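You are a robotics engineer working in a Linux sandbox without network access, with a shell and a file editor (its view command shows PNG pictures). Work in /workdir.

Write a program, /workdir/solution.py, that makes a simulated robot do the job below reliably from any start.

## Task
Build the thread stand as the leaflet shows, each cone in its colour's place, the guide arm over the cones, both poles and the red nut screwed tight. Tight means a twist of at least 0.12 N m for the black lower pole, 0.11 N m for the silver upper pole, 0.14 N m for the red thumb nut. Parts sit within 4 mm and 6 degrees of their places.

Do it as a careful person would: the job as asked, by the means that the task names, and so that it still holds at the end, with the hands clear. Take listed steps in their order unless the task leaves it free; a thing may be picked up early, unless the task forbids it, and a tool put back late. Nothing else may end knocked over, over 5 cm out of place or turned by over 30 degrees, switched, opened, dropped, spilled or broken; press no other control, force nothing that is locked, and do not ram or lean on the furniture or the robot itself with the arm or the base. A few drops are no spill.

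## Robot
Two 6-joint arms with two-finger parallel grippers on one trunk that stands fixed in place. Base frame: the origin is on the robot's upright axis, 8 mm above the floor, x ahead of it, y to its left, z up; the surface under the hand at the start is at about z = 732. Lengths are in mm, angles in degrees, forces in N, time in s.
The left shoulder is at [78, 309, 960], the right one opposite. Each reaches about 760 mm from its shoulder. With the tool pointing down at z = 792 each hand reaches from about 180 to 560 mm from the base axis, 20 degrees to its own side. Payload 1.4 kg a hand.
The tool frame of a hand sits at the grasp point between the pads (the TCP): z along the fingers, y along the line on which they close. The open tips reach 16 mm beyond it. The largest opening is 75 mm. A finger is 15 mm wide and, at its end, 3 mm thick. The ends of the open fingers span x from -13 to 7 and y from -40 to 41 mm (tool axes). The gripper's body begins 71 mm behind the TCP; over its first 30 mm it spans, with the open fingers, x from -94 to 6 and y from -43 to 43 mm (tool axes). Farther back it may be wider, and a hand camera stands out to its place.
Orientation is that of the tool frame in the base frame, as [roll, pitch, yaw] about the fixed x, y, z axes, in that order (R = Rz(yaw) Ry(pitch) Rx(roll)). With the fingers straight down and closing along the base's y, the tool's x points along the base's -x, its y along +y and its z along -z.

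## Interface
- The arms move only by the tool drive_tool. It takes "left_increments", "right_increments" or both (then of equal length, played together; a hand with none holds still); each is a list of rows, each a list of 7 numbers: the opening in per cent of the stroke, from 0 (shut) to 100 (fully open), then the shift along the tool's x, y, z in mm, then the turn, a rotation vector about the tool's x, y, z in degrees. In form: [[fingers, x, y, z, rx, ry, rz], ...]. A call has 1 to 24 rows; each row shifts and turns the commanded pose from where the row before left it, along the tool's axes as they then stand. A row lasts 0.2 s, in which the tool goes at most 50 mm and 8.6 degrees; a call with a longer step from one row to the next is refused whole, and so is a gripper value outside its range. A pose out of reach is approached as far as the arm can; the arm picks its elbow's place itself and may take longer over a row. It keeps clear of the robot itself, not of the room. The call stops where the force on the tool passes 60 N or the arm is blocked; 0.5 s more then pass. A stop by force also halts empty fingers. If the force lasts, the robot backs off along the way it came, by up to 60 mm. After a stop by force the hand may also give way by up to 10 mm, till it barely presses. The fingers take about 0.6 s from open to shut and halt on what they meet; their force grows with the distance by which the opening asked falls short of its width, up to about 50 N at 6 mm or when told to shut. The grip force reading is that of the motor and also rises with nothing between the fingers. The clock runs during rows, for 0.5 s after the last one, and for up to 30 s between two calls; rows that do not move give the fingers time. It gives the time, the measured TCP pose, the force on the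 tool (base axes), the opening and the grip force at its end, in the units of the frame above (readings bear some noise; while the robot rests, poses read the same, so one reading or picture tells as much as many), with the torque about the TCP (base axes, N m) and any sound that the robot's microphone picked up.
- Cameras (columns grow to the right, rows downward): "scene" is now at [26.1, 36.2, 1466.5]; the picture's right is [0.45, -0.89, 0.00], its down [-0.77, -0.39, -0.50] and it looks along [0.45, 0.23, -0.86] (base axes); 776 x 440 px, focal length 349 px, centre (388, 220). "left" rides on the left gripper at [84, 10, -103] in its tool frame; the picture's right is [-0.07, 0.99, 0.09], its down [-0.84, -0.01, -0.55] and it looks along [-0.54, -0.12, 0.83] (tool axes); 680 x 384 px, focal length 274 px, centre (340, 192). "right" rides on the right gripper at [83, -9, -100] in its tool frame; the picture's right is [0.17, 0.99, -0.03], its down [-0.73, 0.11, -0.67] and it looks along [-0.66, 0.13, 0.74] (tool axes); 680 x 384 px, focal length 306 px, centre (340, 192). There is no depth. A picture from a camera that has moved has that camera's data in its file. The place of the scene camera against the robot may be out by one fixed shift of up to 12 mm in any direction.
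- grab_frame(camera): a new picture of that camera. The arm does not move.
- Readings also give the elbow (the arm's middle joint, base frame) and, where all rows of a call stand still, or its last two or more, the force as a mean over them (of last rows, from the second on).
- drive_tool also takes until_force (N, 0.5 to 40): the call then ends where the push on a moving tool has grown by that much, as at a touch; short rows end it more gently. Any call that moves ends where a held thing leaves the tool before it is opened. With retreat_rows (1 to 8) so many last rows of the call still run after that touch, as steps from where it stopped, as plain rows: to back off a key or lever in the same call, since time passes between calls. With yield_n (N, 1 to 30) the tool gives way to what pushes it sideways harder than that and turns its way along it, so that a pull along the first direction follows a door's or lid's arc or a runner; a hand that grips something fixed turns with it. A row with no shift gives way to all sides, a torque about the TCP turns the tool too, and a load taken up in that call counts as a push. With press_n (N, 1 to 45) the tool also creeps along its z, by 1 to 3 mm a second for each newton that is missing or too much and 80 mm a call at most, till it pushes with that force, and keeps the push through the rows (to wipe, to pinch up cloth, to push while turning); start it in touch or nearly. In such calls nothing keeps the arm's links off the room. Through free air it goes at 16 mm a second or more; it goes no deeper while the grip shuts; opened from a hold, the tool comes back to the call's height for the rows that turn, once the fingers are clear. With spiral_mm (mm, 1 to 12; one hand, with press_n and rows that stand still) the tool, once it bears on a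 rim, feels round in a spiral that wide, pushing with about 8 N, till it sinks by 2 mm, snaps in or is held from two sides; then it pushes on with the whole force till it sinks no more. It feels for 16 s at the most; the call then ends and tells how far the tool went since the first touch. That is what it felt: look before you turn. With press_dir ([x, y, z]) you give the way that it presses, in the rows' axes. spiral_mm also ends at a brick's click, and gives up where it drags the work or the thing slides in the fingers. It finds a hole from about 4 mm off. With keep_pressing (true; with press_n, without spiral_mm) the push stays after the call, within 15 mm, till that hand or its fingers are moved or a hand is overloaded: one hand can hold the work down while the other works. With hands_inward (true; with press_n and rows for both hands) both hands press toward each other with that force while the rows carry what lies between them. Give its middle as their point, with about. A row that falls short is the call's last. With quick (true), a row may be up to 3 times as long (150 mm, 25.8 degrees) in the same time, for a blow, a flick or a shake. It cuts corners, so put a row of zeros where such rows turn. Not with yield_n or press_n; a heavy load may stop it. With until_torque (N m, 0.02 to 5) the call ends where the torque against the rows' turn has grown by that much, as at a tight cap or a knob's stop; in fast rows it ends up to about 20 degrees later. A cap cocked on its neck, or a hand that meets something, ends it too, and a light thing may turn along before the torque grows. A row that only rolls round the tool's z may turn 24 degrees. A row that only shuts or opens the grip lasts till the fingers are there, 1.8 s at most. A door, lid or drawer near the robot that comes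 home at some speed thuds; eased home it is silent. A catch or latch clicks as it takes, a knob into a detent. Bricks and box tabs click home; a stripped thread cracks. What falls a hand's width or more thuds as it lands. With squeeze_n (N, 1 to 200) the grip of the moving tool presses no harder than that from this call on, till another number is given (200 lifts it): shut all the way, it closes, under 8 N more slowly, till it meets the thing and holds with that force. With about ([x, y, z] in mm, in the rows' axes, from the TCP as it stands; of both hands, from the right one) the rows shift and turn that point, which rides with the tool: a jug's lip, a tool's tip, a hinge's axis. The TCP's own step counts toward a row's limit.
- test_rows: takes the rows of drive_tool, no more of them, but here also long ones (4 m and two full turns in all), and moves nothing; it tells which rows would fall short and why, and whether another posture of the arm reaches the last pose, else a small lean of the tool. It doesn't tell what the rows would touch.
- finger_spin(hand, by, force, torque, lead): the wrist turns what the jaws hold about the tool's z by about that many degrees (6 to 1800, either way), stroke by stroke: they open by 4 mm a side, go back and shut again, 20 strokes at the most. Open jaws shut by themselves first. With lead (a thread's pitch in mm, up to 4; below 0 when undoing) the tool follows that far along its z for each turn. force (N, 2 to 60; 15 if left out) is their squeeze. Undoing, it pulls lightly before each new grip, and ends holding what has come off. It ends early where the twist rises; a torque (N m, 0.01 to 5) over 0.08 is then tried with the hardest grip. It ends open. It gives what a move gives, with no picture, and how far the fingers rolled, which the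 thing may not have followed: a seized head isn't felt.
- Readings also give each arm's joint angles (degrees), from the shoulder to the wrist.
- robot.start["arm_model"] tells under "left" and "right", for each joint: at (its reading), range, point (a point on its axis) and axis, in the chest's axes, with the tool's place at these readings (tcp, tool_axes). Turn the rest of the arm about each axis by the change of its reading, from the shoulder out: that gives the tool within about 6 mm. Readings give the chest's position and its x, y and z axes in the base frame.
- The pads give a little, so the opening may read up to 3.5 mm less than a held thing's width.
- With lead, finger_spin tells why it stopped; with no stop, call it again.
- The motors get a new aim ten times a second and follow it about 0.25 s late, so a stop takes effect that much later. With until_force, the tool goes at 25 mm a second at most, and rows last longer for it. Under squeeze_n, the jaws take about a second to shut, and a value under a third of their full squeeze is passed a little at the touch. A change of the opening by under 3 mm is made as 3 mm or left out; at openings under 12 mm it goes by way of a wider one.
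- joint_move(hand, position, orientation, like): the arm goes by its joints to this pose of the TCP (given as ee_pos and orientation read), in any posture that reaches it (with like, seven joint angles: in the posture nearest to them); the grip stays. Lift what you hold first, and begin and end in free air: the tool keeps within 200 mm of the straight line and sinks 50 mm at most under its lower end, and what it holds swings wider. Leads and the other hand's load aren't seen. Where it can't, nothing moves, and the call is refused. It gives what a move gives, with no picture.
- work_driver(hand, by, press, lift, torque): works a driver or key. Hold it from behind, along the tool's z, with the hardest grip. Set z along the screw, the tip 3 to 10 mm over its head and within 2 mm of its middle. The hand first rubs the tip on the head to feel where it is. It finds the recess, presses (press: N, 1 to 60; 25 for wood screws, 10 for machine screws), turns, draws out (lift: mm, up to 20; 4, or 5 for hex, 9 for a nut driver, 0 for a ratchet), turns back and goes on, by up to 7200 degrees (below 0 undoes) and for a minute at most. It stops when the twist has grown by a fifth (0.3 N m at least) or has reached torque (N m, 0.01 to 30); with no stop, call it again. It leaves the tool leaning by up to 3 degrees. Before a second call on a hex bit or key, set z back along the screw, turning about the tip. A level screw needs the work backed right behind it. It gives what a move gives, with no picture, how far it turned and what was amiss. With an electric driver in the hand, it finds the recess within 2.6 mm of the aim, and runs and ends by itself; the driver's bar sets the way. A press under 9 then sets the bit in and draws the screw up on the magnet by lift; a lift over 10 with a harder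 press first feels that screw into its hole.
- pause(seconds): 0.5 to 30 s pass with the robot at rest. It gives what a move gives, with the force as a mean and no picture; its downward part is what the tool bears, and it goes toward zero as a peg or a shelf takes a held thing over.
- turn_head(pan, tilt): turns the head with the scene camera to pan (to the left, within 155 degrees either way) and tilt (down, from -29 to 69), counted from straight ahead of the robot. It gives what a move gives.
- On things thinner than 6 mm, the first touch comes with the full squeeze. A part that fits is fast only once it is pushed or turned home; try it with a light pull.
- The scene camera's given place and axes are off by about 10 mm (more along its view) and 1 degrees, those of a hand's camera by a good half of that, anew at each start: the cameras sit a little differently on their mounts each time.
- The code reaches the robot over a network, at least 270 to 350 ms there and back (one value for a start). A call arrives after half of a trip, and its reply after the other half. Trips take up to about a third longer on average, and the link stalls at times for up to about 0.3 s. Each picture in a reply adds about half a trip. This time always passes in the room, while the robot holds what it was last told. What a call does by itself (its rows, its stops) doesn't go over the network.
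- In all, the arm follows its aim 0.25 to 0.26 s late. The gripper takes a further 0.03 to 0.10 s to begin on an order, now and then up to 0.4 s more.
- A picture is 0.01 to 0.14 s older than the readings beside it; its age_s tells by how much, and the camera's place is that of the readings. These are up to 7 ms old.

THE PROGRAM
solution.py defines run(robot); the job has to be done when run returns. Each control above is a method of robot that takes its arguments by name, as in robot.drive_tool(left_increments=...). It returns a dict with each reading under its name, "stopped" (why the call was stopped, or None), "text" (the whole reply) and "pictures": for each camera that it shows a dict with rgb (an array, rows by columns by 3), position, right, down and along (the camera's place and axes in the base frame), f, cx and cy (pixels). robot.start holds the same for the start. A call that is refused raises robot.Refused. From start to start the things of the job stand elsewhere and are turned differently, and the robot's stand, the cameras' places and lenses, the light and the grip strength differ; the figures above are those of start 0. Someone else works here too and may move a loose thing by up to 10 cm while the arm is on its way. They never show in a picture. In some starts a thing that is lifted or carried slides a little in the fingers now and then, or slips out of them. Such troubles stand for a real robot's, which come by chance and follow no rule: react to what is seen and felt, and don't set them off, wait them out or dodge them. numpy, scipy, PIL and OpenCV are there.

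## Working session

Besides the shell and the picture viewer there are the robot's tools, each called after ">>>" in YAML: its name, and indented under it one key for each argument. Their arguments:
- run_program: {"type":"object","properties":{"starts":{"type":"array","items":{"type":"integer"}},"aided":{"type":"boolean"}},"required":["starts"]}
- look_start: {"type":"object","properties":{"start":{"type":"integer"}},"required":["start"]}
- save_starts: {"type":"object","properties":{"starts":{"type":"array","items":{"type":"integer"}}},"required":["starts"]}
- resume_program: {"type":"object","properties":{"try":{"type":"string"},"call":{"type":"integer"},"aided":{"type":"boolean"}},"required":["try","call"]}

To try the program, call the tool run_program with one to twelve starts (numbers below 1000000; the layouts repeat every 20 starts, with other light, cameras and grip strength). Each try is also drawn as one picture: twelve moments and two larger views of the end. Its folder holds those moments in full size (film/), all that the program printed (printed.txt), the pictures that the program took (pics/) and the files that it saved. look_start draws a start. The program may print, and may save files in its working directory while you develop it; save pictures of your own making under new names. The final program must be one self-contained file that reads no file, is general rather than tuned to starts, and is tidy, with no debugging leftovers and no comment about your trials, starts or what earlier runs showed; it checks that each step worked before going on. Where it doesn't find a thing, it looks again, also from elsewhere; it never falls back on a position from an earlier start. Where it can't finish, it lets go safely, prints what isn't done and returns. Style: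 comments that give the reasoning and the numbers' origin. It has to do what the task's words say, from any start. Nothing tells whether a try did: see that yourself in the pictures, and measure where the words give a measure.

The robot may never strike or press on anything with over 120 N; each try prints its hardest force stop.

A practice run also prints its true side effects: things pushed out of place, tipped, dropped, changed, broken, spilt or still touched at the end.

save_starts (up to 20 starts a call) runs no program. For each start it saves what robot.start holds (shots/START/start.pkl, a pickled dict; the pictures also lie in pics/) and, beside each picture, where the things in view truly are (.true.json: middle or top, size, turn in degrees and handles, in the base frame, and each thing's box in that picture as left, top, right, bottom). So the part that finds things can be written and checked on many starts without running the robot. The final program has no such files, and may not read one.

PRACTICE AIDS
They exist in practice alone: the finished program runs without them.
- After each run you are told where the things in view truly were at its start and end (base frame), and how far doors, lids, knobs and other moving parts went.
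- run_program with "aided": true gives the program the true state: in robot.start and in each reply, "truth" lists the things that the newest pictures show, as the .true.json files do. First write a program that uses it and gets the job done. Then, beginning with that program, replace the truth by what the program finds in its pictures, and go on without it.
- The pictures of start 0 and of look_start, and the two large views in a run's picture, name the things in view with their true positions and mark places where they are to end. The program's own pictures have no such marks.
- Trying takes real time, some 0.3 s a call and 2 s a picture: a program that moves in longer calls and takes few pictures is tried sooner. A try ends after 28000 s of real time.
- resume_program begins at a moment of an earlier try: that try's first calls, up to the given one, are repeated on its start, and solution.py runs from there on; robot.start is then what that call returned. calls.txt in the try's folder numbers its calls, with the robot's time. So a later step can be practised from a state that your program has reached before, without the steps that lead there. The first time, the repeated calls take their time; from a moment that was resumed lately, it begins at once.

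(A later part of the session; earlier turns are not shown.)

View /workdir/m.png

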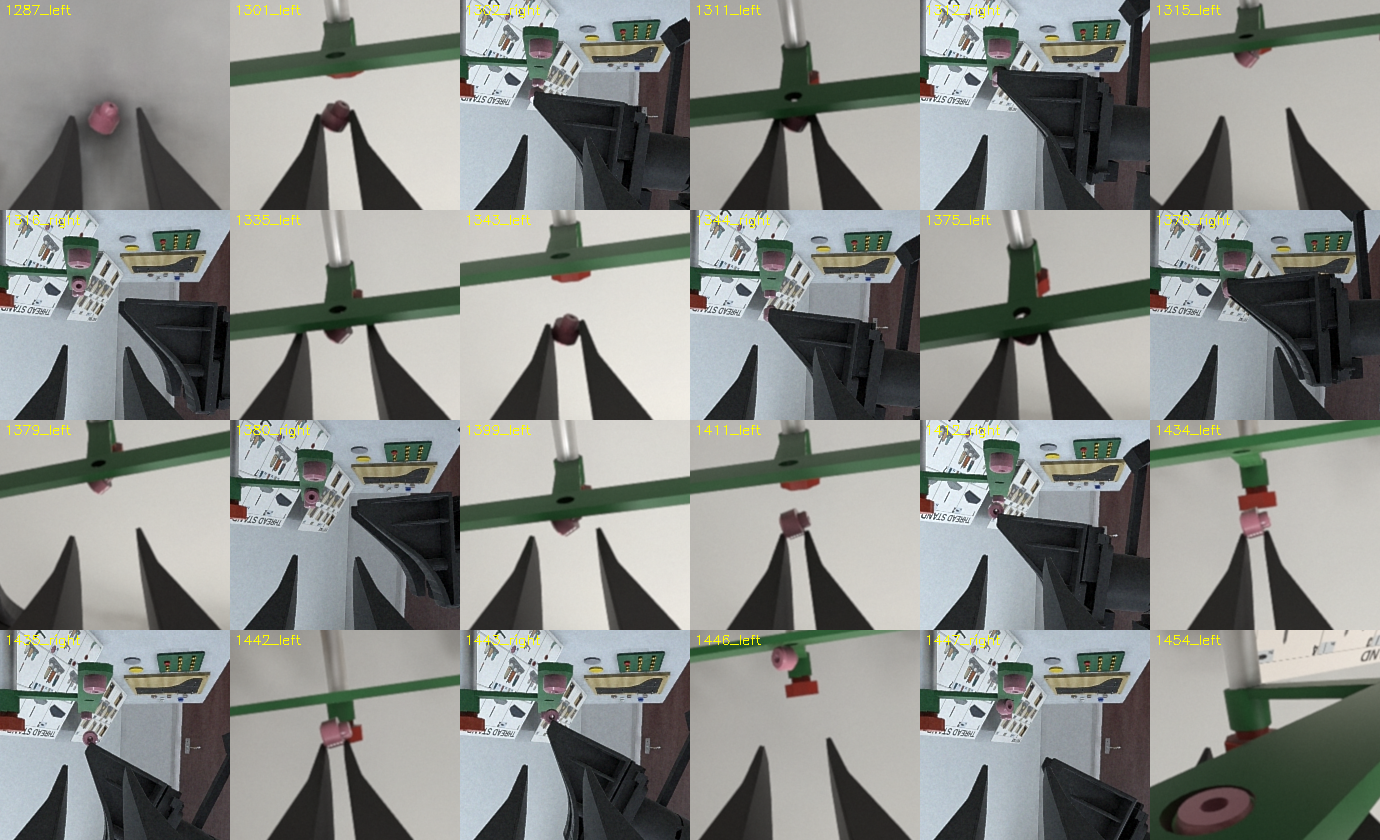

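```bash
cd /workdir && wc -l src/* && cat src/i_skills.py
```

```text
   172 src/a_geom.py
   166 src/b_shapes.py
   339 src/c_kin.py
   327 src/d_world.py
   599 src/e_find.py
   225 src/f_motion.py
   185 src/g_look.py
   233 src/h_plan.py
   390 src/i_skills.py
   248 src/j_main.py
  2884 total


# ----------------------------------------------------------------------------
# Taking, setting down, inserting and screwing.
# ----------------------------------------------------------------------------
def check_hold(rig, hand):
    """The pads give, so the opening reads up to 3.5 mm less than the part's width."""
    thing = rig.world.held(hand)
    if thing and rig.arms[hand].gap < GRIPS[thing.kind].width * 0.8 - 3.5:
        thing.put(rig.world.table, pose(p=level(thing.pose()[:3, 3])), np.zeros(6))
        rig.world.miss(thing)
        raise Trouble("the %s slipped out of the fingers" % thing.kind)


def reach_for(rig, hand, thing, tool):
    """Bring the open fingers round a part, looking at it on the way. tool() is the pose for it."""
    world, gap, planned = rig.world, GRIPS[thing.kind].gap, tool()
    rig.park(OTHER[hand])
    rig.fingers(hand, gap)
    if not thing.built:
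        look_at(rig, hand, thing, 30, 260)
    for attempt in range(4):
        if thing not in world.things or apart(planned, tool())[0] > 20:
            raise Trouble("the %s is no longer where it was" % thing.kind)
        aim = backed_off(tool())
        rig.go(hand, aim)
        view = rig.look(hand)
        if thing not in view.found and not attempt and not is_fallen_rod(thing.kind, thing.pose()):
            if not confirm(rig, hand, thing) and thing in world.things and thing.parent is world.table:
                world.dismiss(thing)
        elif thing in world.things and apart(aim, backed_off(tool()))[0] < 4:
            break
    if thing not in world.things or Room(world, hand, [thing], True).along([backed_off(tool()), tool()], gap) < 1:
        raise Trouble("the way to the %s isn't free" % thing.kind)
    stopped = rig.line(hand, between(backed_off(tool()), tool(), 0.3), tool(), step=5, until_force=30)
    debug("  approach %.1f" % (rig.arms[hand].pose() - tool())[2, 3])
    if stopped or (rig.arms[hand].pose() - tool())[2, 3] > 9:       # friction holds a free hand up by 5 mm at most
        raise Trouble("the hand met something beside the %s" % thing.kind)
    rig.look(hand)
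    if thing not in world.things:
        raise Trouble("the %s is no longer where it was" % thing.kind)
    rig.settle(hand, tool(), 0.8, 0.9)


def grasp(rig, hand, thing):
    """Shut slowly at first; at full speed, the pad that arrives first flicks a light part aside."""
    grip = GRIPS[thing.kind]
    rig.fingers(hand, 0, squeeze_n=6)
    if grip.width < 12:     # so nearly shut, the gripper takes up a new squeeze only by way of a wider opening
        rig.fingers(hand, 12, squeeze_n=grip.squeeze)
    rig.fingers(hand, 0, squeeze_n=grip.squeeze)


def take(rig, thing, carry):
    hold, grip = carry.hold, GRIPS[thing.kind]
    hand, arm, yaw = hold.hand, rig.arms[hold.hand], carry.source.ways[hold][1]

    def tool():
        stance = min(stances(thing.pose(), arm.root), key=lambda stance: abs(wrap(stance[0] - yaw)))
        return hold.tool(thing, thing.pose(), *stance)

    rig.world.tried.append((thing.kind, hold))
    reach_for(rig, hand, thing, tool)
    if thing.kind == "spindle" and on_its_side(thing.pose()):       # so thin that the tips have to touch down
        rig.line(hand, shifted(tool(), -Z * 3), step=1.5, touching=True)
    grasp(rig, hand, thing)
    # The pads centre the part between them, and may square one that leans.
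    local = inv(arm.pose()) @ thing.pose()
    askew = swing(local[:3, 2], local[:3, 2] * (1, 0, 1)) * (tilt_of(thing.pose()) > 5)
    local = turned(local, askew / 2, Z * (15 - hold.bite))
    local[1, 3] -= apply(local, (thing.axis + Z * hold.height) * thing.scale())[1]
    thing.put(arm, local, np.zeros(6))
    thing.loosen(thing.doubt(Z * 8, (0.5, 0.2, 0.5), np.add((0.6, 1.0, 0.6), norm(askew) / 2)))
    if abs(carry.source.ways[hold][2]) > FALLEN:
        thing.loosen(thing.leeway())
    rig.holds[hand] = hold
    check_hold(rig, hand)
    stopped = rig.line(hand, shifted(arm.pose(), Z * grip.lift), step=7)
    check_hold(rig, hand)
    if stopped:
        raise Trouble("the %s doesn't come free" % thing.kind)


def over(thing, T, yaw, lean=0.0):
    """The tool pose that brings a held part to T. A round part may head any way, so the hand heads to yaw."""
    local = thing.relative()
    axis = local[:3, 2]
    across = unit(Y - axis * axis[1])
    R = turn(Z * yaw) @ turn(Y * lean) @ np.array([np.cross(across, axis), across, axis])
    if thing.kind == "guide arm":
        R = turn(Z * (heading(T[:3, 0]) - heading(R @ local[:3, 0]))) @ R
    mouth = thing.axis * thing.scale()
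    return pose(R, apply(T, mouth) - R @ apply(local, mouth))


def let_go(rig, hand, parent, T):
    """Open the fingers and draw back; the part stays on parent, about at T."""
    thing = rig.world.held(hand)
    rig.relax(hand)
    rig.fingers(hand, GRIPS[thing.kind].gap)
    thing.put(parent, inv(parent.pose()) @ T, lying(0, thing.kind in CARRIERS or on_its_side(T)))
    thing.loosen(thing.leeway())
    withdraw(rig, hand)


def withdraw(rig, hand):
    rig.line(hand, backed_off(rig.arms[hand].pose()), step=8)


def set_down(rig, hand, stop):
    """Put the held part on the table."""
    world, thing = rig.world, rig.world.held(hand)

    def aim(up):
        T = over(thing, stop.pose, *stop.ways[rig.holds[hand]][1:])
        lowest = apply(T, [*apply(thing.relative(), thing.shape.cloud * thing.scale()), *TIP_CORNERS])[:, 2].min()
        return shifted(T, Z * (world.table_z() + up - lowest))

    rig.go(hand, aim(25))
    rig.look(hand)
    rig.line(hand, aim(5), step=6)
    rig.settle(hand, aim(4), 2, 2)
    rig.line(hand, aim(-2.5), step=2, touching=True)
    check_hold(rig, hand)
    let_go(rig, hand, world.table, stop.pose)
    rig.look(hand)


ENTERED = 3.6       # mm; a part that is caught on the rim seems to sink by up to 3 mm, as the arm bends


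def insert(rig, hand, seat, yaw):
    """Line the held part up over its seat, and lower it until it rests there. Returns the cameras that see it."""
    world, arm, thing = rig.world, rig.arms[hand], rig.world.held(hand)

    def aim(sunk, aside=0.0):
        return shifted(over(thing, seat.pose(thing, sunk), yaw), aside)

    def sunk():
        return (seat.entry() - thing.point(thing.axis))[2]

    def lower(to, aside, step):
        check_hold(rig, hand)
        rig.line(hand, aim(to, aside), step=step, touching=True, until_force=22)
        trace(rig, hand, "lower %.0f" % to, thing, seat)

    def stir(to, aside):
        """Circle and rock while pushing; that finds a mouth close by and frees a part that is cocked in it.
        A blocked hand creeps forward by about as much as it lacks in depth, so the aim swings back by that.
        It ends turning clockwise, so as not to undo a thread that has taken. The nut only turns that way,
        as it could take the pole along."""
        T, back, angles = aim(to, aside), ahead * np.clip(to - sunk(), 0, 5), np.arange(0, 1081, 60)
        spins = angles / 135 if thing.kind == "nut" else 4 * np.sin(angles * RAD)
        shifts = [turn(Z * a) @ X * 1.7 - back * np.sin(a * RAD / 6) for a in angles[:-1]] + [-back / 4]
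        rig.line(hand, *[shifted(turned(T, -Z * spin, seat.entry()), shift) for spin, shift in zip(spins, shifts)],
                 step=3.5, touching=True)
        trace(rig, hand, "stir %.0f" % to, thing, seat)

    def enter(attempt):
        """A part that lands on the rim skates forward as the wrist bends, so aim short of the hole.
        Later attempts go round that aim, in case the pictures are a little off."""
        aside = -ahead * (1.1 if attempt or thing.kind == "eyelet" else 0.6)
        aside += 0.45 * np.sqrt(max(attempt - 1, 0)) * turn(Z * 137.5 * attempt) @ ahead
        rig.line(hand, aim(-5, aside), step=5, until_force=22)
        rig.look(hand)
        rig.settle(hand, aim(-3, aside), 0.6)
        trace(rig, hand, "hover", thing, seat)
        lower(min(seat.free + 3, 6), aside, 2)
        if sunk() < ENTERED:
            stir(min(seat.free + 3, 6), aside)

    def push_home():
        """It follows a leaning spindle, which is where it should be at the bottom. The last stretch goes
        in steps, since a hand that is blocked far from its aim would shove the stand away."""
        aside, bottom = level(seat.on.point(seat.at - Z * seat.free) - seat.entry()), seat.free + 3.5
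        if sunk() < seat.free - 30:
            lower(seat.free - 12, aside, 5)
            if sunk() > seat.free - 18:
                rig.aims.pop(hand, None)        # what it lacks here is sag, not pressure
        for to in (bottom - 18, bottom - 9, bottom):
            if to - sunk() < 15 and (to - sunk() > 4 or to == bottom):
                lower(to, aside - ahead, 3)
        if sunk() < seat.free - 1:
            stir(min(bottom, sunk() + 8), aside)

    def beside():
        return norm(level(seat.entry() - thing.point(thing.axis)))

    def thread_holds():
        """A light pull tells whether the thread has taken; a long one would tip the stand."""
        before = sunk()
        rig.line(hand, shifted(arm.pose(), Z * 8), step=2, touching=True)
        look()
        trace(rig, hand, "pulled", thing, seat)
        holds = sunk() > max(before - 2, seat.free - 3) and beside() < 3
        rig.relax(hand)
        return holds

    def look():
        check_hold(rig, hand)
        return [t for camera in cameras for t in rig.look(camera).found]

    def across(y, p, d):
        return abs(abs(wrap(y - yaw)) - 90) / 2 + abs(p - 25) / 2 + d / 4

    rig.go(hand, aim(-18))
    if seat.on.kind == "spindle":
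        seat.on.loosen(0.5 * seat.on.leeway()[:, 3:])       # it rocks in its hole
    # The hand's own camera can't tell how far out the part is; the other one, from the side, can.
    way = [body for T in (aim(seat.free), aim(seat.free / 2), backed_off(aim(seat.free)))
           for body in world.arm_bodies(hand, arm.solve(T), STROKE)]
    cameras, ahead, held = [hand], turn(Z * yaw) @ X, thing.relative()
    if thing.kind not in CONES and watch(rig, OTHER[hand], seat.entry() + Z * 2, across, way):
        cameras.append(OTHER[hand])
    stuck = False
    for attempt in range(10):
        if attempt:
            follow_stand(world, rig.picture("scene"))
        if seat.on not in look() and seat.on.kind in CARRIERS and seat.on not in rig.look("scene").found:
            raise Trouble("the %s isn't where it was" % seat.on.kind)
        if apart(held, thing.relative())[1] > 18 and not stuck:
            raise Trouble("the %s has turned in the fingers" % thing.kind)
        if stuck:
            stir(min(seat.free + 3.5, sunk() + 6), 0)
        else:
            enter(attempt)
        if seat.free > 5 and sunk() > ENTERED:
            push_home()
        rig.relax(hand)
        if seat.on.kind == "guide arm":
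            seat.on.loosen(0.1 * seat.on.leeway()[:, 5:])       # the poles twist a little under a push
        look()
        trace(rig, hand, "rest", thing, seat)
        # The nut hardly sinks, but the stud's chamfer centres it.
        short = 2.2 if thing.kind == "nut" and beside() < 1 else np.clip(0.6 * seat.free, 1.3, 3)
        near = beside() < np.clip(0.8 * seat.free, 2, 9)
        if near and -short < sunk() - seat.free < 2.5 + 0.1 * seat.free:
            return cameras
        if thing.kind in THREADS and sunk() > seat.free - 3 and thread_holds():
            return cameras
        # One that sticks part way in is cocked; the new pictures tell how to straighten it.
        stuck = near and 2.2 < sunk() < seat.free and attempt % 3 < 2
        if not stuck or attempt == 9:
            rig.line(hand, shifted(arm.pose(), Z * (max(sunk(), 0) + 9)), step=5)
        if attempt % 2:
            thing.loosen(thing.leeway())        # it may have slid in the fingers
    raise Trouble("the %s doesn't find its seat" % thing.kind)


def leave(rig, hand, seat, cameras):
    """Let go of a part in its seat, and see that it stays there."""
    world, thing = rig.world, rig.world.held(hand)
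    T = seat.pose(thing, seat.free)
    thing.built = True
    world.tried.clear()
    let_go(rig, hand, seat.on.root(), T)
    if seat.free > 10:      # it went down so far on its pin that it can't have come off
        rig.look(hand)
        trace(rig, hand, "left", thing, seat)
        return
    thing.loosen(lying(1.5, height=1))
    seen = [thing in rig.look(camera).found for camera in cameras]
    trace(rig, hand, "left", thing, seat)
    if not any(seen) and not confirm(rig, hand, thing):
        world.forget(thing)
        raise Trouble("the %s doesn't show in its seat" % thing.kind)
    off = norm((thing.pose() - seat.pose(thing, seat.free))[:3, 3] * (1, 1, thing.kind not in THREADS))
    if off > max(2.8, seat.free - 1):
        thing.built = False
        raise Trouble("the %s sits beside its seat" % thing.kind)


def twist(rig, hand, thing, by, down=0.0, step=7.0, **options):
    """Turn the hand clockwise about a part's axis. Returns the torque against it at the end, in N m."""
    T, about, count = shifted(rig.arms[hand].pose(), -Z * down), thing.pose()[:3, 3], int(abs(by) / step) + 1
    rig.line(hand, *[turned(T, -Z * by * (i + 1) / count, about) for i in range(count)], touching=down > 0, **options)
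    lever = rig.arms[hand].pose()[:3, 3] - about
    return rig.reply[hand + "_ft_torque"][2] + np.cross(lever / 1000, rig.reply[hand + "_force"])[2]


LEAD = 1.25         # mm a turn: the studs are M8
TIGHT = 0.2         # N m beyond the arm's friction: the task's 0.11 to 0.14, and room for the reading's error
DRAG = 1.3          # degrees by which tightening the nut takes the guide arm along


def screw(rig, thing, seat, short=-np.inf):
    """Turn a part that sits on its thread until it is down and tight, or only until it is short mm from that."""
    follow_stand(rig.world, rig.picture("scene"))
    hold, first, last = plan_strokes(rig.world, thing)
    hand, arm, grip, friction = hold.hand, rig.arms[hold.hand], GRIPS[thing.kind], seat.friction
    debug("strokes", (hold, first, last))

    def tool():
        return hold.tool(thing, thing.pose(), first)

    def left_to_go():
        return seat.depth - (seat.entry() - thing.pose()[:3, 3])[2]

    def regrip(sunk):
        rig.relax(hand)
        rig.fingers(hand, grip.width + 13)
        twist(rig, hand, thing, wrap(yaw_of(arm.pose()) - first))
        thing.local = shifted(thing.local, -Z * np.clip(left_to_go(), 0, sunk))
        if stalls:
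            follow_stand(rig.world, rig.picture("scene"))
        thing.loosen(lying(0, height=1.5 if stalls and left_to_go() > 1.5 else 0.3))
        rig.look(hand)
        rig.settle(hand, tool(), 1.2, 1.6)

    def tighten():
        """A stop on torque lets the arm spring back, which can undo the thread. So end with
        small steps that only go forward; the pads slip before anything can strip. Returns the twist reached."""
        twists = []
        while len(twists) < 8 and (len(twists) < 2 or sorted(twists[-4:])[-2] < 1.4 * TIGHT):
            twists.append(twist(rig, hand, thing, 5) - np.median(friction))
        debug(" final", np.array(twists), left_to_go(), np.median(friction))
        return sorted(twists[-4:])[-2]

    reach_for(rig, hand, thing, tool)
    lead, stalls, idle, slips = LEAD * (first - last) / 360, 2 * (thing.twist is not None), 0, 0
    for stroke in range(int((max(left_to_go(), 0) + 6) / lead) + 12):
        if left_to_go() < short:
            break
        if not stroke:
            grasp(rig, hand, thing)
        down = (stalls > 1 or idle > 3) and left_to_go() < 2
        squeeze = min(grip.squeeze + 9 * (slips + down), HARD)
        if rig.fingers(hand, 0, squeeze_n=squeeze) < 0.8 * grip.width - 3.5:
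            raise Trouble("the %s isn't between the fingers" % thing.kind)
        if down:
            # Poor pads slip on a thin pole before the reading is sure. The nut is twice as wide,
            # and the twist that it is given later passes through both poles.
            reached, slips = tighten(), slips + 1
            enough = TIGHT * (1.4 if squeeze < 50 else 1)
            if reached > enough or (slips > 3 and thing.kind != "nut" and left_to_go() < 1):
                thing.twist, local = reached, inv(thing.parent.pose()) @ seat.pose(thing, seat.depth)
                thing.put(thing.parent, local, lying(0.2, 0, 0.3, 0.2))
                break
            stalls, idle = 1, 2
            regrip(0)
            continue
        # A light push lets the thread take. Toward its end go slower, or the late stop would drag the foot round.
        push, step = 3.0 * (stroke < 2 and left_to_go() > 2), 2.5 if stalls else 4.3 if left_to_go() < 1.3 else 7
        torque = twist(rig, hand, thing, first - last, push, step, until_torque=0.25)
        stalls = stalls + 1 if rig.reply["stopped"] or torque > np.median(friction) + TIGHT else 0
        debug(" stroke", stroke, "%.2f %.1f" % (torque, left_to_go()), thing.match, rig.reply["stopped"])
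        idle += left_to_go() < 0.1
        if not stalls and left_to_go() > 1:
            friction.append(torque)
        regrip(lead)
    else:
        raise Trouble("the %s doesn't get tight" % thing.kind)
    rig.fingers(hand, grip.gap)
    withdraw(rig, hand)


def skew(rig, guide):
    """How far the guide arm's bar is turned from the row of cones. That shows best from above, to the head."""
    guide.parent.loosen(lying(0.2, 0.6, 0))
    if not fit_swing(rig.world, overlook(rig), guide) and not confirm(rig, nearest_hand(guide.pose()[:3, 3]), guide):
        raise Trouble("the guide arm doesn't show over the cones")
    debug(" skew", wrap(heading(guide.relative()[:3, 0])))
    return wrap(heading(guide.relative()[:3, 0]))


def pinch(rig, guide, swing_by):
    """Swing the guide arm by shutting the fingers lightly where its bar or its spoke should be."""
    confirm(rig, nearest_hand(guide.pose()[:3, 3]), guide)
    hand, tool = plan_pinch(rig.world, guide, swing_by)
    rig.park(OTHER[hand])
    rig.fingers(hand, STROKE)
    rig.go(hand, backed_off(tool))
    rig.line(hand, tool, step=8)
    rig.look(hand)
    rig.settle(hand, tool, 0.5)
    for opening in (55, 40, 28, 0, 45):
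        rig.fingers(hand, opening, squeeze_n=6)
    withdraw(rig, hand)


def square(rig, guide):
    """The guide arm swings freely until the nut is tight, so set it straight just before.
    At its ends, a degree makes 2 mm. A pinch is good to about that, so less is asked with each."""
    for allowed in (0.7, 0.8, 0.9, 1.0, 1.2, 1.4, 1.7, 2, 4):
        off = skew(rig, guide) - DRAG
        if abs(off) < allowed:
            return
        with suppress(NoWay):
            pinch(rig, guide, -off)
    raise Trouble("the guide arm stays askew")
```

```bash
cd /workdir && cat src/j_main.py
```

```text
# ----------------------------------------------------------------------------
# The job.
# ----------------------------------------------------------------------------
def clear_hands(rig, at_any_rate=False):
    """Get both arms free of the work, put down what they still hold, and park them. A spindle that
    can't be laid flat stays in the hand, unless it has to go; then it is left to sink from a slant."""
    world = rig.world
    for hand in sorted(HANDS, key=lambda hand: world.held(hand) is not None):
        arm = rig.arms[hand]
        with suppress(Trouble):
            check_hold(rig, hand)
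        rig.relax(hand)
        thing = world.held(hand)
        if thing is None and rig.opening[hand] == 0:
            rig.fingers(hand, min(STROKE, arm.gap + 15))
        room, T = Room(world, hand), arm.pose()
        if room.around(arm.q) < 10:
            ways = [shifted(T, Z * up) for up in (30, 60, 110)] + [backed_off(T)] * (thing is None)
            with suppress(Trouble):
                rig.line(hand, max(ways, key=lambda way: room.along([between(T, way, 0.8), way], enough=20)), step=8)
        for tilt in rests(thing) + [75, 60, 45] * (at_any_rate and thing.kind == "spindle") if thing else ():
            if world.held(hand):
                for stop in sorted(table_stops(world, thing, [tilt], [rig.holds[hand]]), key=lambda stop: stop.cost):
                    with suppress(NoWay):
                        if stop.ways and world.held(hand):
                            set_down(rig, hand, stop)
        with suppress(NoWay):
            rig.park(hand)


def persist(rig, step, *arguments, tries=8):
    """Do a step; after trouble, get clear, look again and repeat it."""
    for done in range(1, tries + 1):
        try:
            return step(rig, *arguments)
        except Trouble as trouble:
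            if done == tries:
                raise
            print("Trying again:", trouble)
            with suppress(Trouble):
                clear_hands(rig, done > 1)
            overlook(rig)


def set_aside(rig, thing, reserved=()):
    """Move a loose part to a free place on the table."""
    source = Stop(rig.world, thing, thing.pose(), 30)
    stops = table_stops(rig.world, thing, rests(thing), reserved=reserved)
    carry = min((easiest_carry(source, stop) for stop in stops), key=lambda carry: carry.cost, default=None)
    if carry is None or carry.hold is None:
        raise Trouble("no hand can set the %s aside" % thing.kind)
    debug("aside", thing.kind, thing.pose()[:3, 3], carry.hold, carry.target.pose[:3, 2:].T)
    take(rig, thing, carry)
    set_down(rig, carry.hold.hand, carry.target)


def touches(thing, carrier):
    return carrier.shape.distance(apply(inv(carrier.pose()), thing.point(thing.shape.cloud))).min() < 2


def unload(rig, carrier):
    """Move what lies on the guide arm or the foot to the table."""
    for thing in loose_parts(rig.world):
        if thing in rig.world.things and thing.kind not in CARRIERS and touches(thing, carrier):
            set_aside(rig, thing)


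FARTHEST_STUD = 600     # mm from a shoulder; by the arm's model, the top of the stand is out of reach beyond 630
FOOT_LEEWAY = 38        # mm that the foot may be slid: well inside the 5 cm that the task allows


def draw_foot_closer(rig, origin):
    """Slide a foot that stands too far away toward the nearer arm, by its boss."""
    world, foot = rig.world, rig.world.one("foot")
    T = foot.pose()
    root = rig.arms[nearest_hand(foot.point(foot.axis))].frames()[0, :3, 3]
    away = level(foot.point(foot.axis) - root)
    others = np.vstack([t.point(t.shape.cloud) for t in world.things if t is not foot])
    shifts = [np.zeros(3)] + [shift for length in (14, 21, 29, FOOT_LEEWAY - 2) for shift in ring(length, 0, 24)
                              if norm(level(T[:3, 3] + shift - origin)) < FOOT_LEEWAY
                              and foot.shape.distance(apply(inv(shifted(T, shift)), others) / foot.scale()).min() > 10]
    shift = min(shifts, key=lambda shift: norm(away + shift))
    if norm(away) < FARTHEST_STUD or norm(away + shift) > norm(away) - 12:
        return
    carry = easiest_carry(Stop(world, foot, T, 0), Stop(world, foot, shifted(T, shift), 0))
    if carry.hold:
        hand, arm = carry.hold.hand, rig.arms[carry.hold.hand]
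        debug("draw", norm(away), shift, carry.hold)
        take(rig, foot, carry)
        goal = shifted(arm.pose(), shift)
        rig.line(hand, goal, step=3, touching=True)
        # It takes about 10 N, for which the soft arm has to aim a centimetre farther.
        lag = level(goal[:3, 3] - arm.pose()[:3, 3])
        rig.line(hand, shifted(goal, unit(lag) * min(norm(lag), 14)), step=2, touching=True)
        let_go(rig, hand, world.table, shifted(T, level(foot.pose()[:3, 3] - T[:3, 3])))
        rig.park(hand)
        overlook(rig)
        if not confirm(rig, hand, foot):
            raise Trouble("the foot doesn't show where it was slid to")
        debug("drawn", foot.pose()[:3, 3] - T[:3, 3], apart(T, foot.pose()))


def stand_before(foot, kind):
    """The bodies of the stand as far as it may be built when a part of this kind is fetched."""
    upper = BOSS_TOP + LOWER_SHOULDER
    stages = [("lower pole", [FOOT_STUD], BOSS_TOP), ("spindle", FOOT_HOLES, SPINDLE_REST),
              ("dish", FOOT_HOLES, FOOT_TOP), (CONES[0], FOOT_HOLES, CONE_REST), ("upper pole", [FOOT_STUD], upper),
              ("guide arm", [np.subtract(FOOT_STUD, GUIDE_HUB)], upper + UPPER_SHOULDER)]
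    count = {"lower pole": 0, "spindle": 2, "dish": 3, "centre": 3, "guide arm": 5, "nut": 6, "eyelet": 6}.get(kind, 4)
    return [(SHAPES[part], pose(foot.pose()[:3, :3], foot.point((*at, z))), foot.scale())
            for part, places, z in stages[:count] for at in places]


def clear_site(rig):
    """Bring forward the parts that the growing stand would shut in."""
    world, foot = rig.world, rig.world.one("foot")
    unload(rig, foot)
    for thing in loose_parts(world):
        if thing in world.things and norm(thing.point(thing.axis) - foot.point(foot.axis)) < 260:
            stand = stand_before(foot, thing.kind)
            later = Stop(world, thing, thing.pose(), 30, reserved=stand).cost
            if later > 45 and later > Stop(world, thing, thing.pose(), 30).cost + 35:
                set_aside(rig, thing, stand)


def seat_part(rig, hand, seat, yaw):
    """Put the held part into its seat, and return it. One that slips out right over the seat may drop in by itself."""
    world, thing, parent = rig.world, rig.world.held(hand), seat.on.root()
    try:
        cameras = insert(rig, hand, seat, yaw)
    except Trouble:
        with suppress(Trouble):
            check_hold(rig, hand)
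        if thing not in world.things and norm(level(rig.arms[hand].pose()[:3, 3] - seat.entry())) < 25:
            thing = world.add(seat.kind, parent, np.eye(4), np.zeros(6))
            thing.put(parent, inv(parent.pose()) @ seat.pose(thing, seat.free), lying(0.5, height=1, tilt=1))
            thing.built = True
            clear_hands(rig)
            if confirm(rig, hand, thing) and thing.match > 0.7 and has_colour(world, rig.look(hand), thing):
                return thing
            world.forget(thing)
        raise
    leave(rig, hand, seat, cameras)
    return thing


def fit_part(rig, seat):
    """Bring a loose part of the right kind to a seat. Returns it."""
    world, kind = rig.world, seat.kind
    overlook(rig)
    for _ in range(6):
        look_for(rig, kind)
        loose = [t for t in world.all(kind) if not t.built]
        if not loose:
            raise Trouble("no loose %s can be found" % kind)
        if kind == "guide arm":
            unload(rig, loose[0])
        goal = Stop(world, loose[0], seat.pose(loose[0], seat.free), seat.free + 18)
        hand = next((hand for hand in HANDS if world.held(hand) in loose), None)
        if hand is None:
            loose.sort(key=lambda thing: plan_carry(world, thing, goal, False).cost if len(loose) > 1 else 0)
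            loose.sort(key=lambda thing: not touches(thing, world.one("foot")))     # it would be in the others' way
            plans = ((thing, plan_carry(world, thing, goal)) for thing in loose)
            thing, carry = next(((thing, carry) for thing, carry in plans if carry.cost < np.inf), (None, None))
            if carry is None:
                for thing in [t for t in loose if t.parent is world.table and kind in world.missed]:
                    world.dismiss(thing)        # it may only have looked like the one that was missed
                raise Trouble("no hand can bring the %s to its seat" % kind)
            debug(kind, thing.pose()[:3, 3], "%.0f" % carry.cost, carry.hold, carry.target is goal or carry.target.pose[:3, 2:].T)
            hand = carry.hold.hand
            take(rig, thing, carry)
            if carry.target is not goal:
                set_down(rig, hand, carry.target)
                continue
        if rig.holds[hand] not in goal.ways:
            raise Trouble("the seat of the %s is out of reach" % kind)
        return seat_part(rig, hand, seat, goal.ways[rig.holds[hand]][1])
    raise Trouble("the %s doesn't get to its seat" % kind)


def fit_row(rig, seats):
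    """Fill three seats, the farthest first, so that no hand has to reach over a finished one."""
    far = sorted(seats, key=lambda seat: -min(norm(seat.entry() - root) for root in ROOTS.values()))
    parts = {seat: persist(rig, fit_part, seat) for seat in far}
    return [parts[seat] for seat in seats]


def on_spindles(kinds, spindles, rest):
    """Seats on the spindles for parts that come to rest so high over the foot's underside."""
    return [Seat(kind, spindle, Z * SPINDLE_LENGTH, SPINDLE_LENGTH + SPINDLE_REST - rest)
            for kind, spindle in zip(kinds, spindles)]


STEPS = ("finding the kit", "the lower pole", "the spindles", "the dishes", "the centres", "the cones",
         "the upper pole", "the guide arm", "the nut", "the eyelets", "the last check")


def build(rig):
    """The leaflet's steps in its order; yields after each of STEPS."""
    cones = persist(rig, survey, tries=3)
    foot = rig.world.one("foot")
    for origin in [foot.pose()[:3, 3]] * 2:       # twice, as the pads may slip off the tapered boss
        persist(rig, draw_foot_closer, origin, tries=3)
    persist(rig, clear_site, tries=4)
    yield
    seat = Seat("lower pole", foot, (*FOOT_STUD, STUD_TOP), *THREADS["lower pole"])
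    lower = persist(rig, fit_part, seat)
    persist(rig, screw, lower, seat, tries=3)
    yield
    spindles = fit_row(rig, [Seat("spindle", foot, (*at, FOOT_TOP), FOOT_TOP - SPINDLE_REST) for at in FOOT_HOLES])
    yield
    for kinds, rest in ((["dish"] * 3, FOOT_TOP), (["centre"] * 3, CENTRE_REST), (cones, CONE_REST)):
        fit_row(rig, on_spindles(kinds, spindles, rest))
        yield
    seat = Seat("upper pole", lower, Z * LOWER_TOP, *THREADS["upper pole"])
    upper = persist(rig, fit_part, seat)
    persist(rig, screw, upper, seat, tries=3)
    yield
    guide = persist(rig, fit_part, Seat("guide arm", upper, Z * UPPER_TOP, UPPER_TOP - UPPER_SHOULDER))
    yield
    seat = Seat("nut", upper, Z * UPPER_TOP, *THREADS["nut"])
    nut = persist(rig, fit_part, seat)
    persist(rig, screw, nut, seat, 1.5, tries=3)
    persist(rig, square, guide, tries=3)
    persist(rig, screw, nut, seat, tries=3)
    yield
    fit_row(rig, [Seat("eyelet", guide, (*at, GUIDE_TOP), EYELET_STEM) for at in GUIDE_HOLES])
    yield
    # A push at the bar's end can ease the threads below it. A twist of the nut passes through all three.
    persist(rig, screw, nut, seat, tries=3)
    if abs(persist(rig, skew, guide, tries=2)) > 6:
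        raise Trouble("the guide arm has turned away from the cones")
    yield


def run(robot):
    rig, done = Rig(robot), 0
    try:
        for _ in build(rig):
            done += 1
        twists = ["%s %.2f N m" % (t.kind, t.twist) for t in rig.world.things if t.twist is not None]
        print("The thread stand is built. Tightened to: %s." % ", ".join(twists))
    except Exception as error:      # whatever it is, the hands have to be got clear
        print("Stopped: %s. Not done: %s." % (error, ", ".join(STEPS[done:])))
    with suppress(Trouble):
        clear_hands(rig, True)
```

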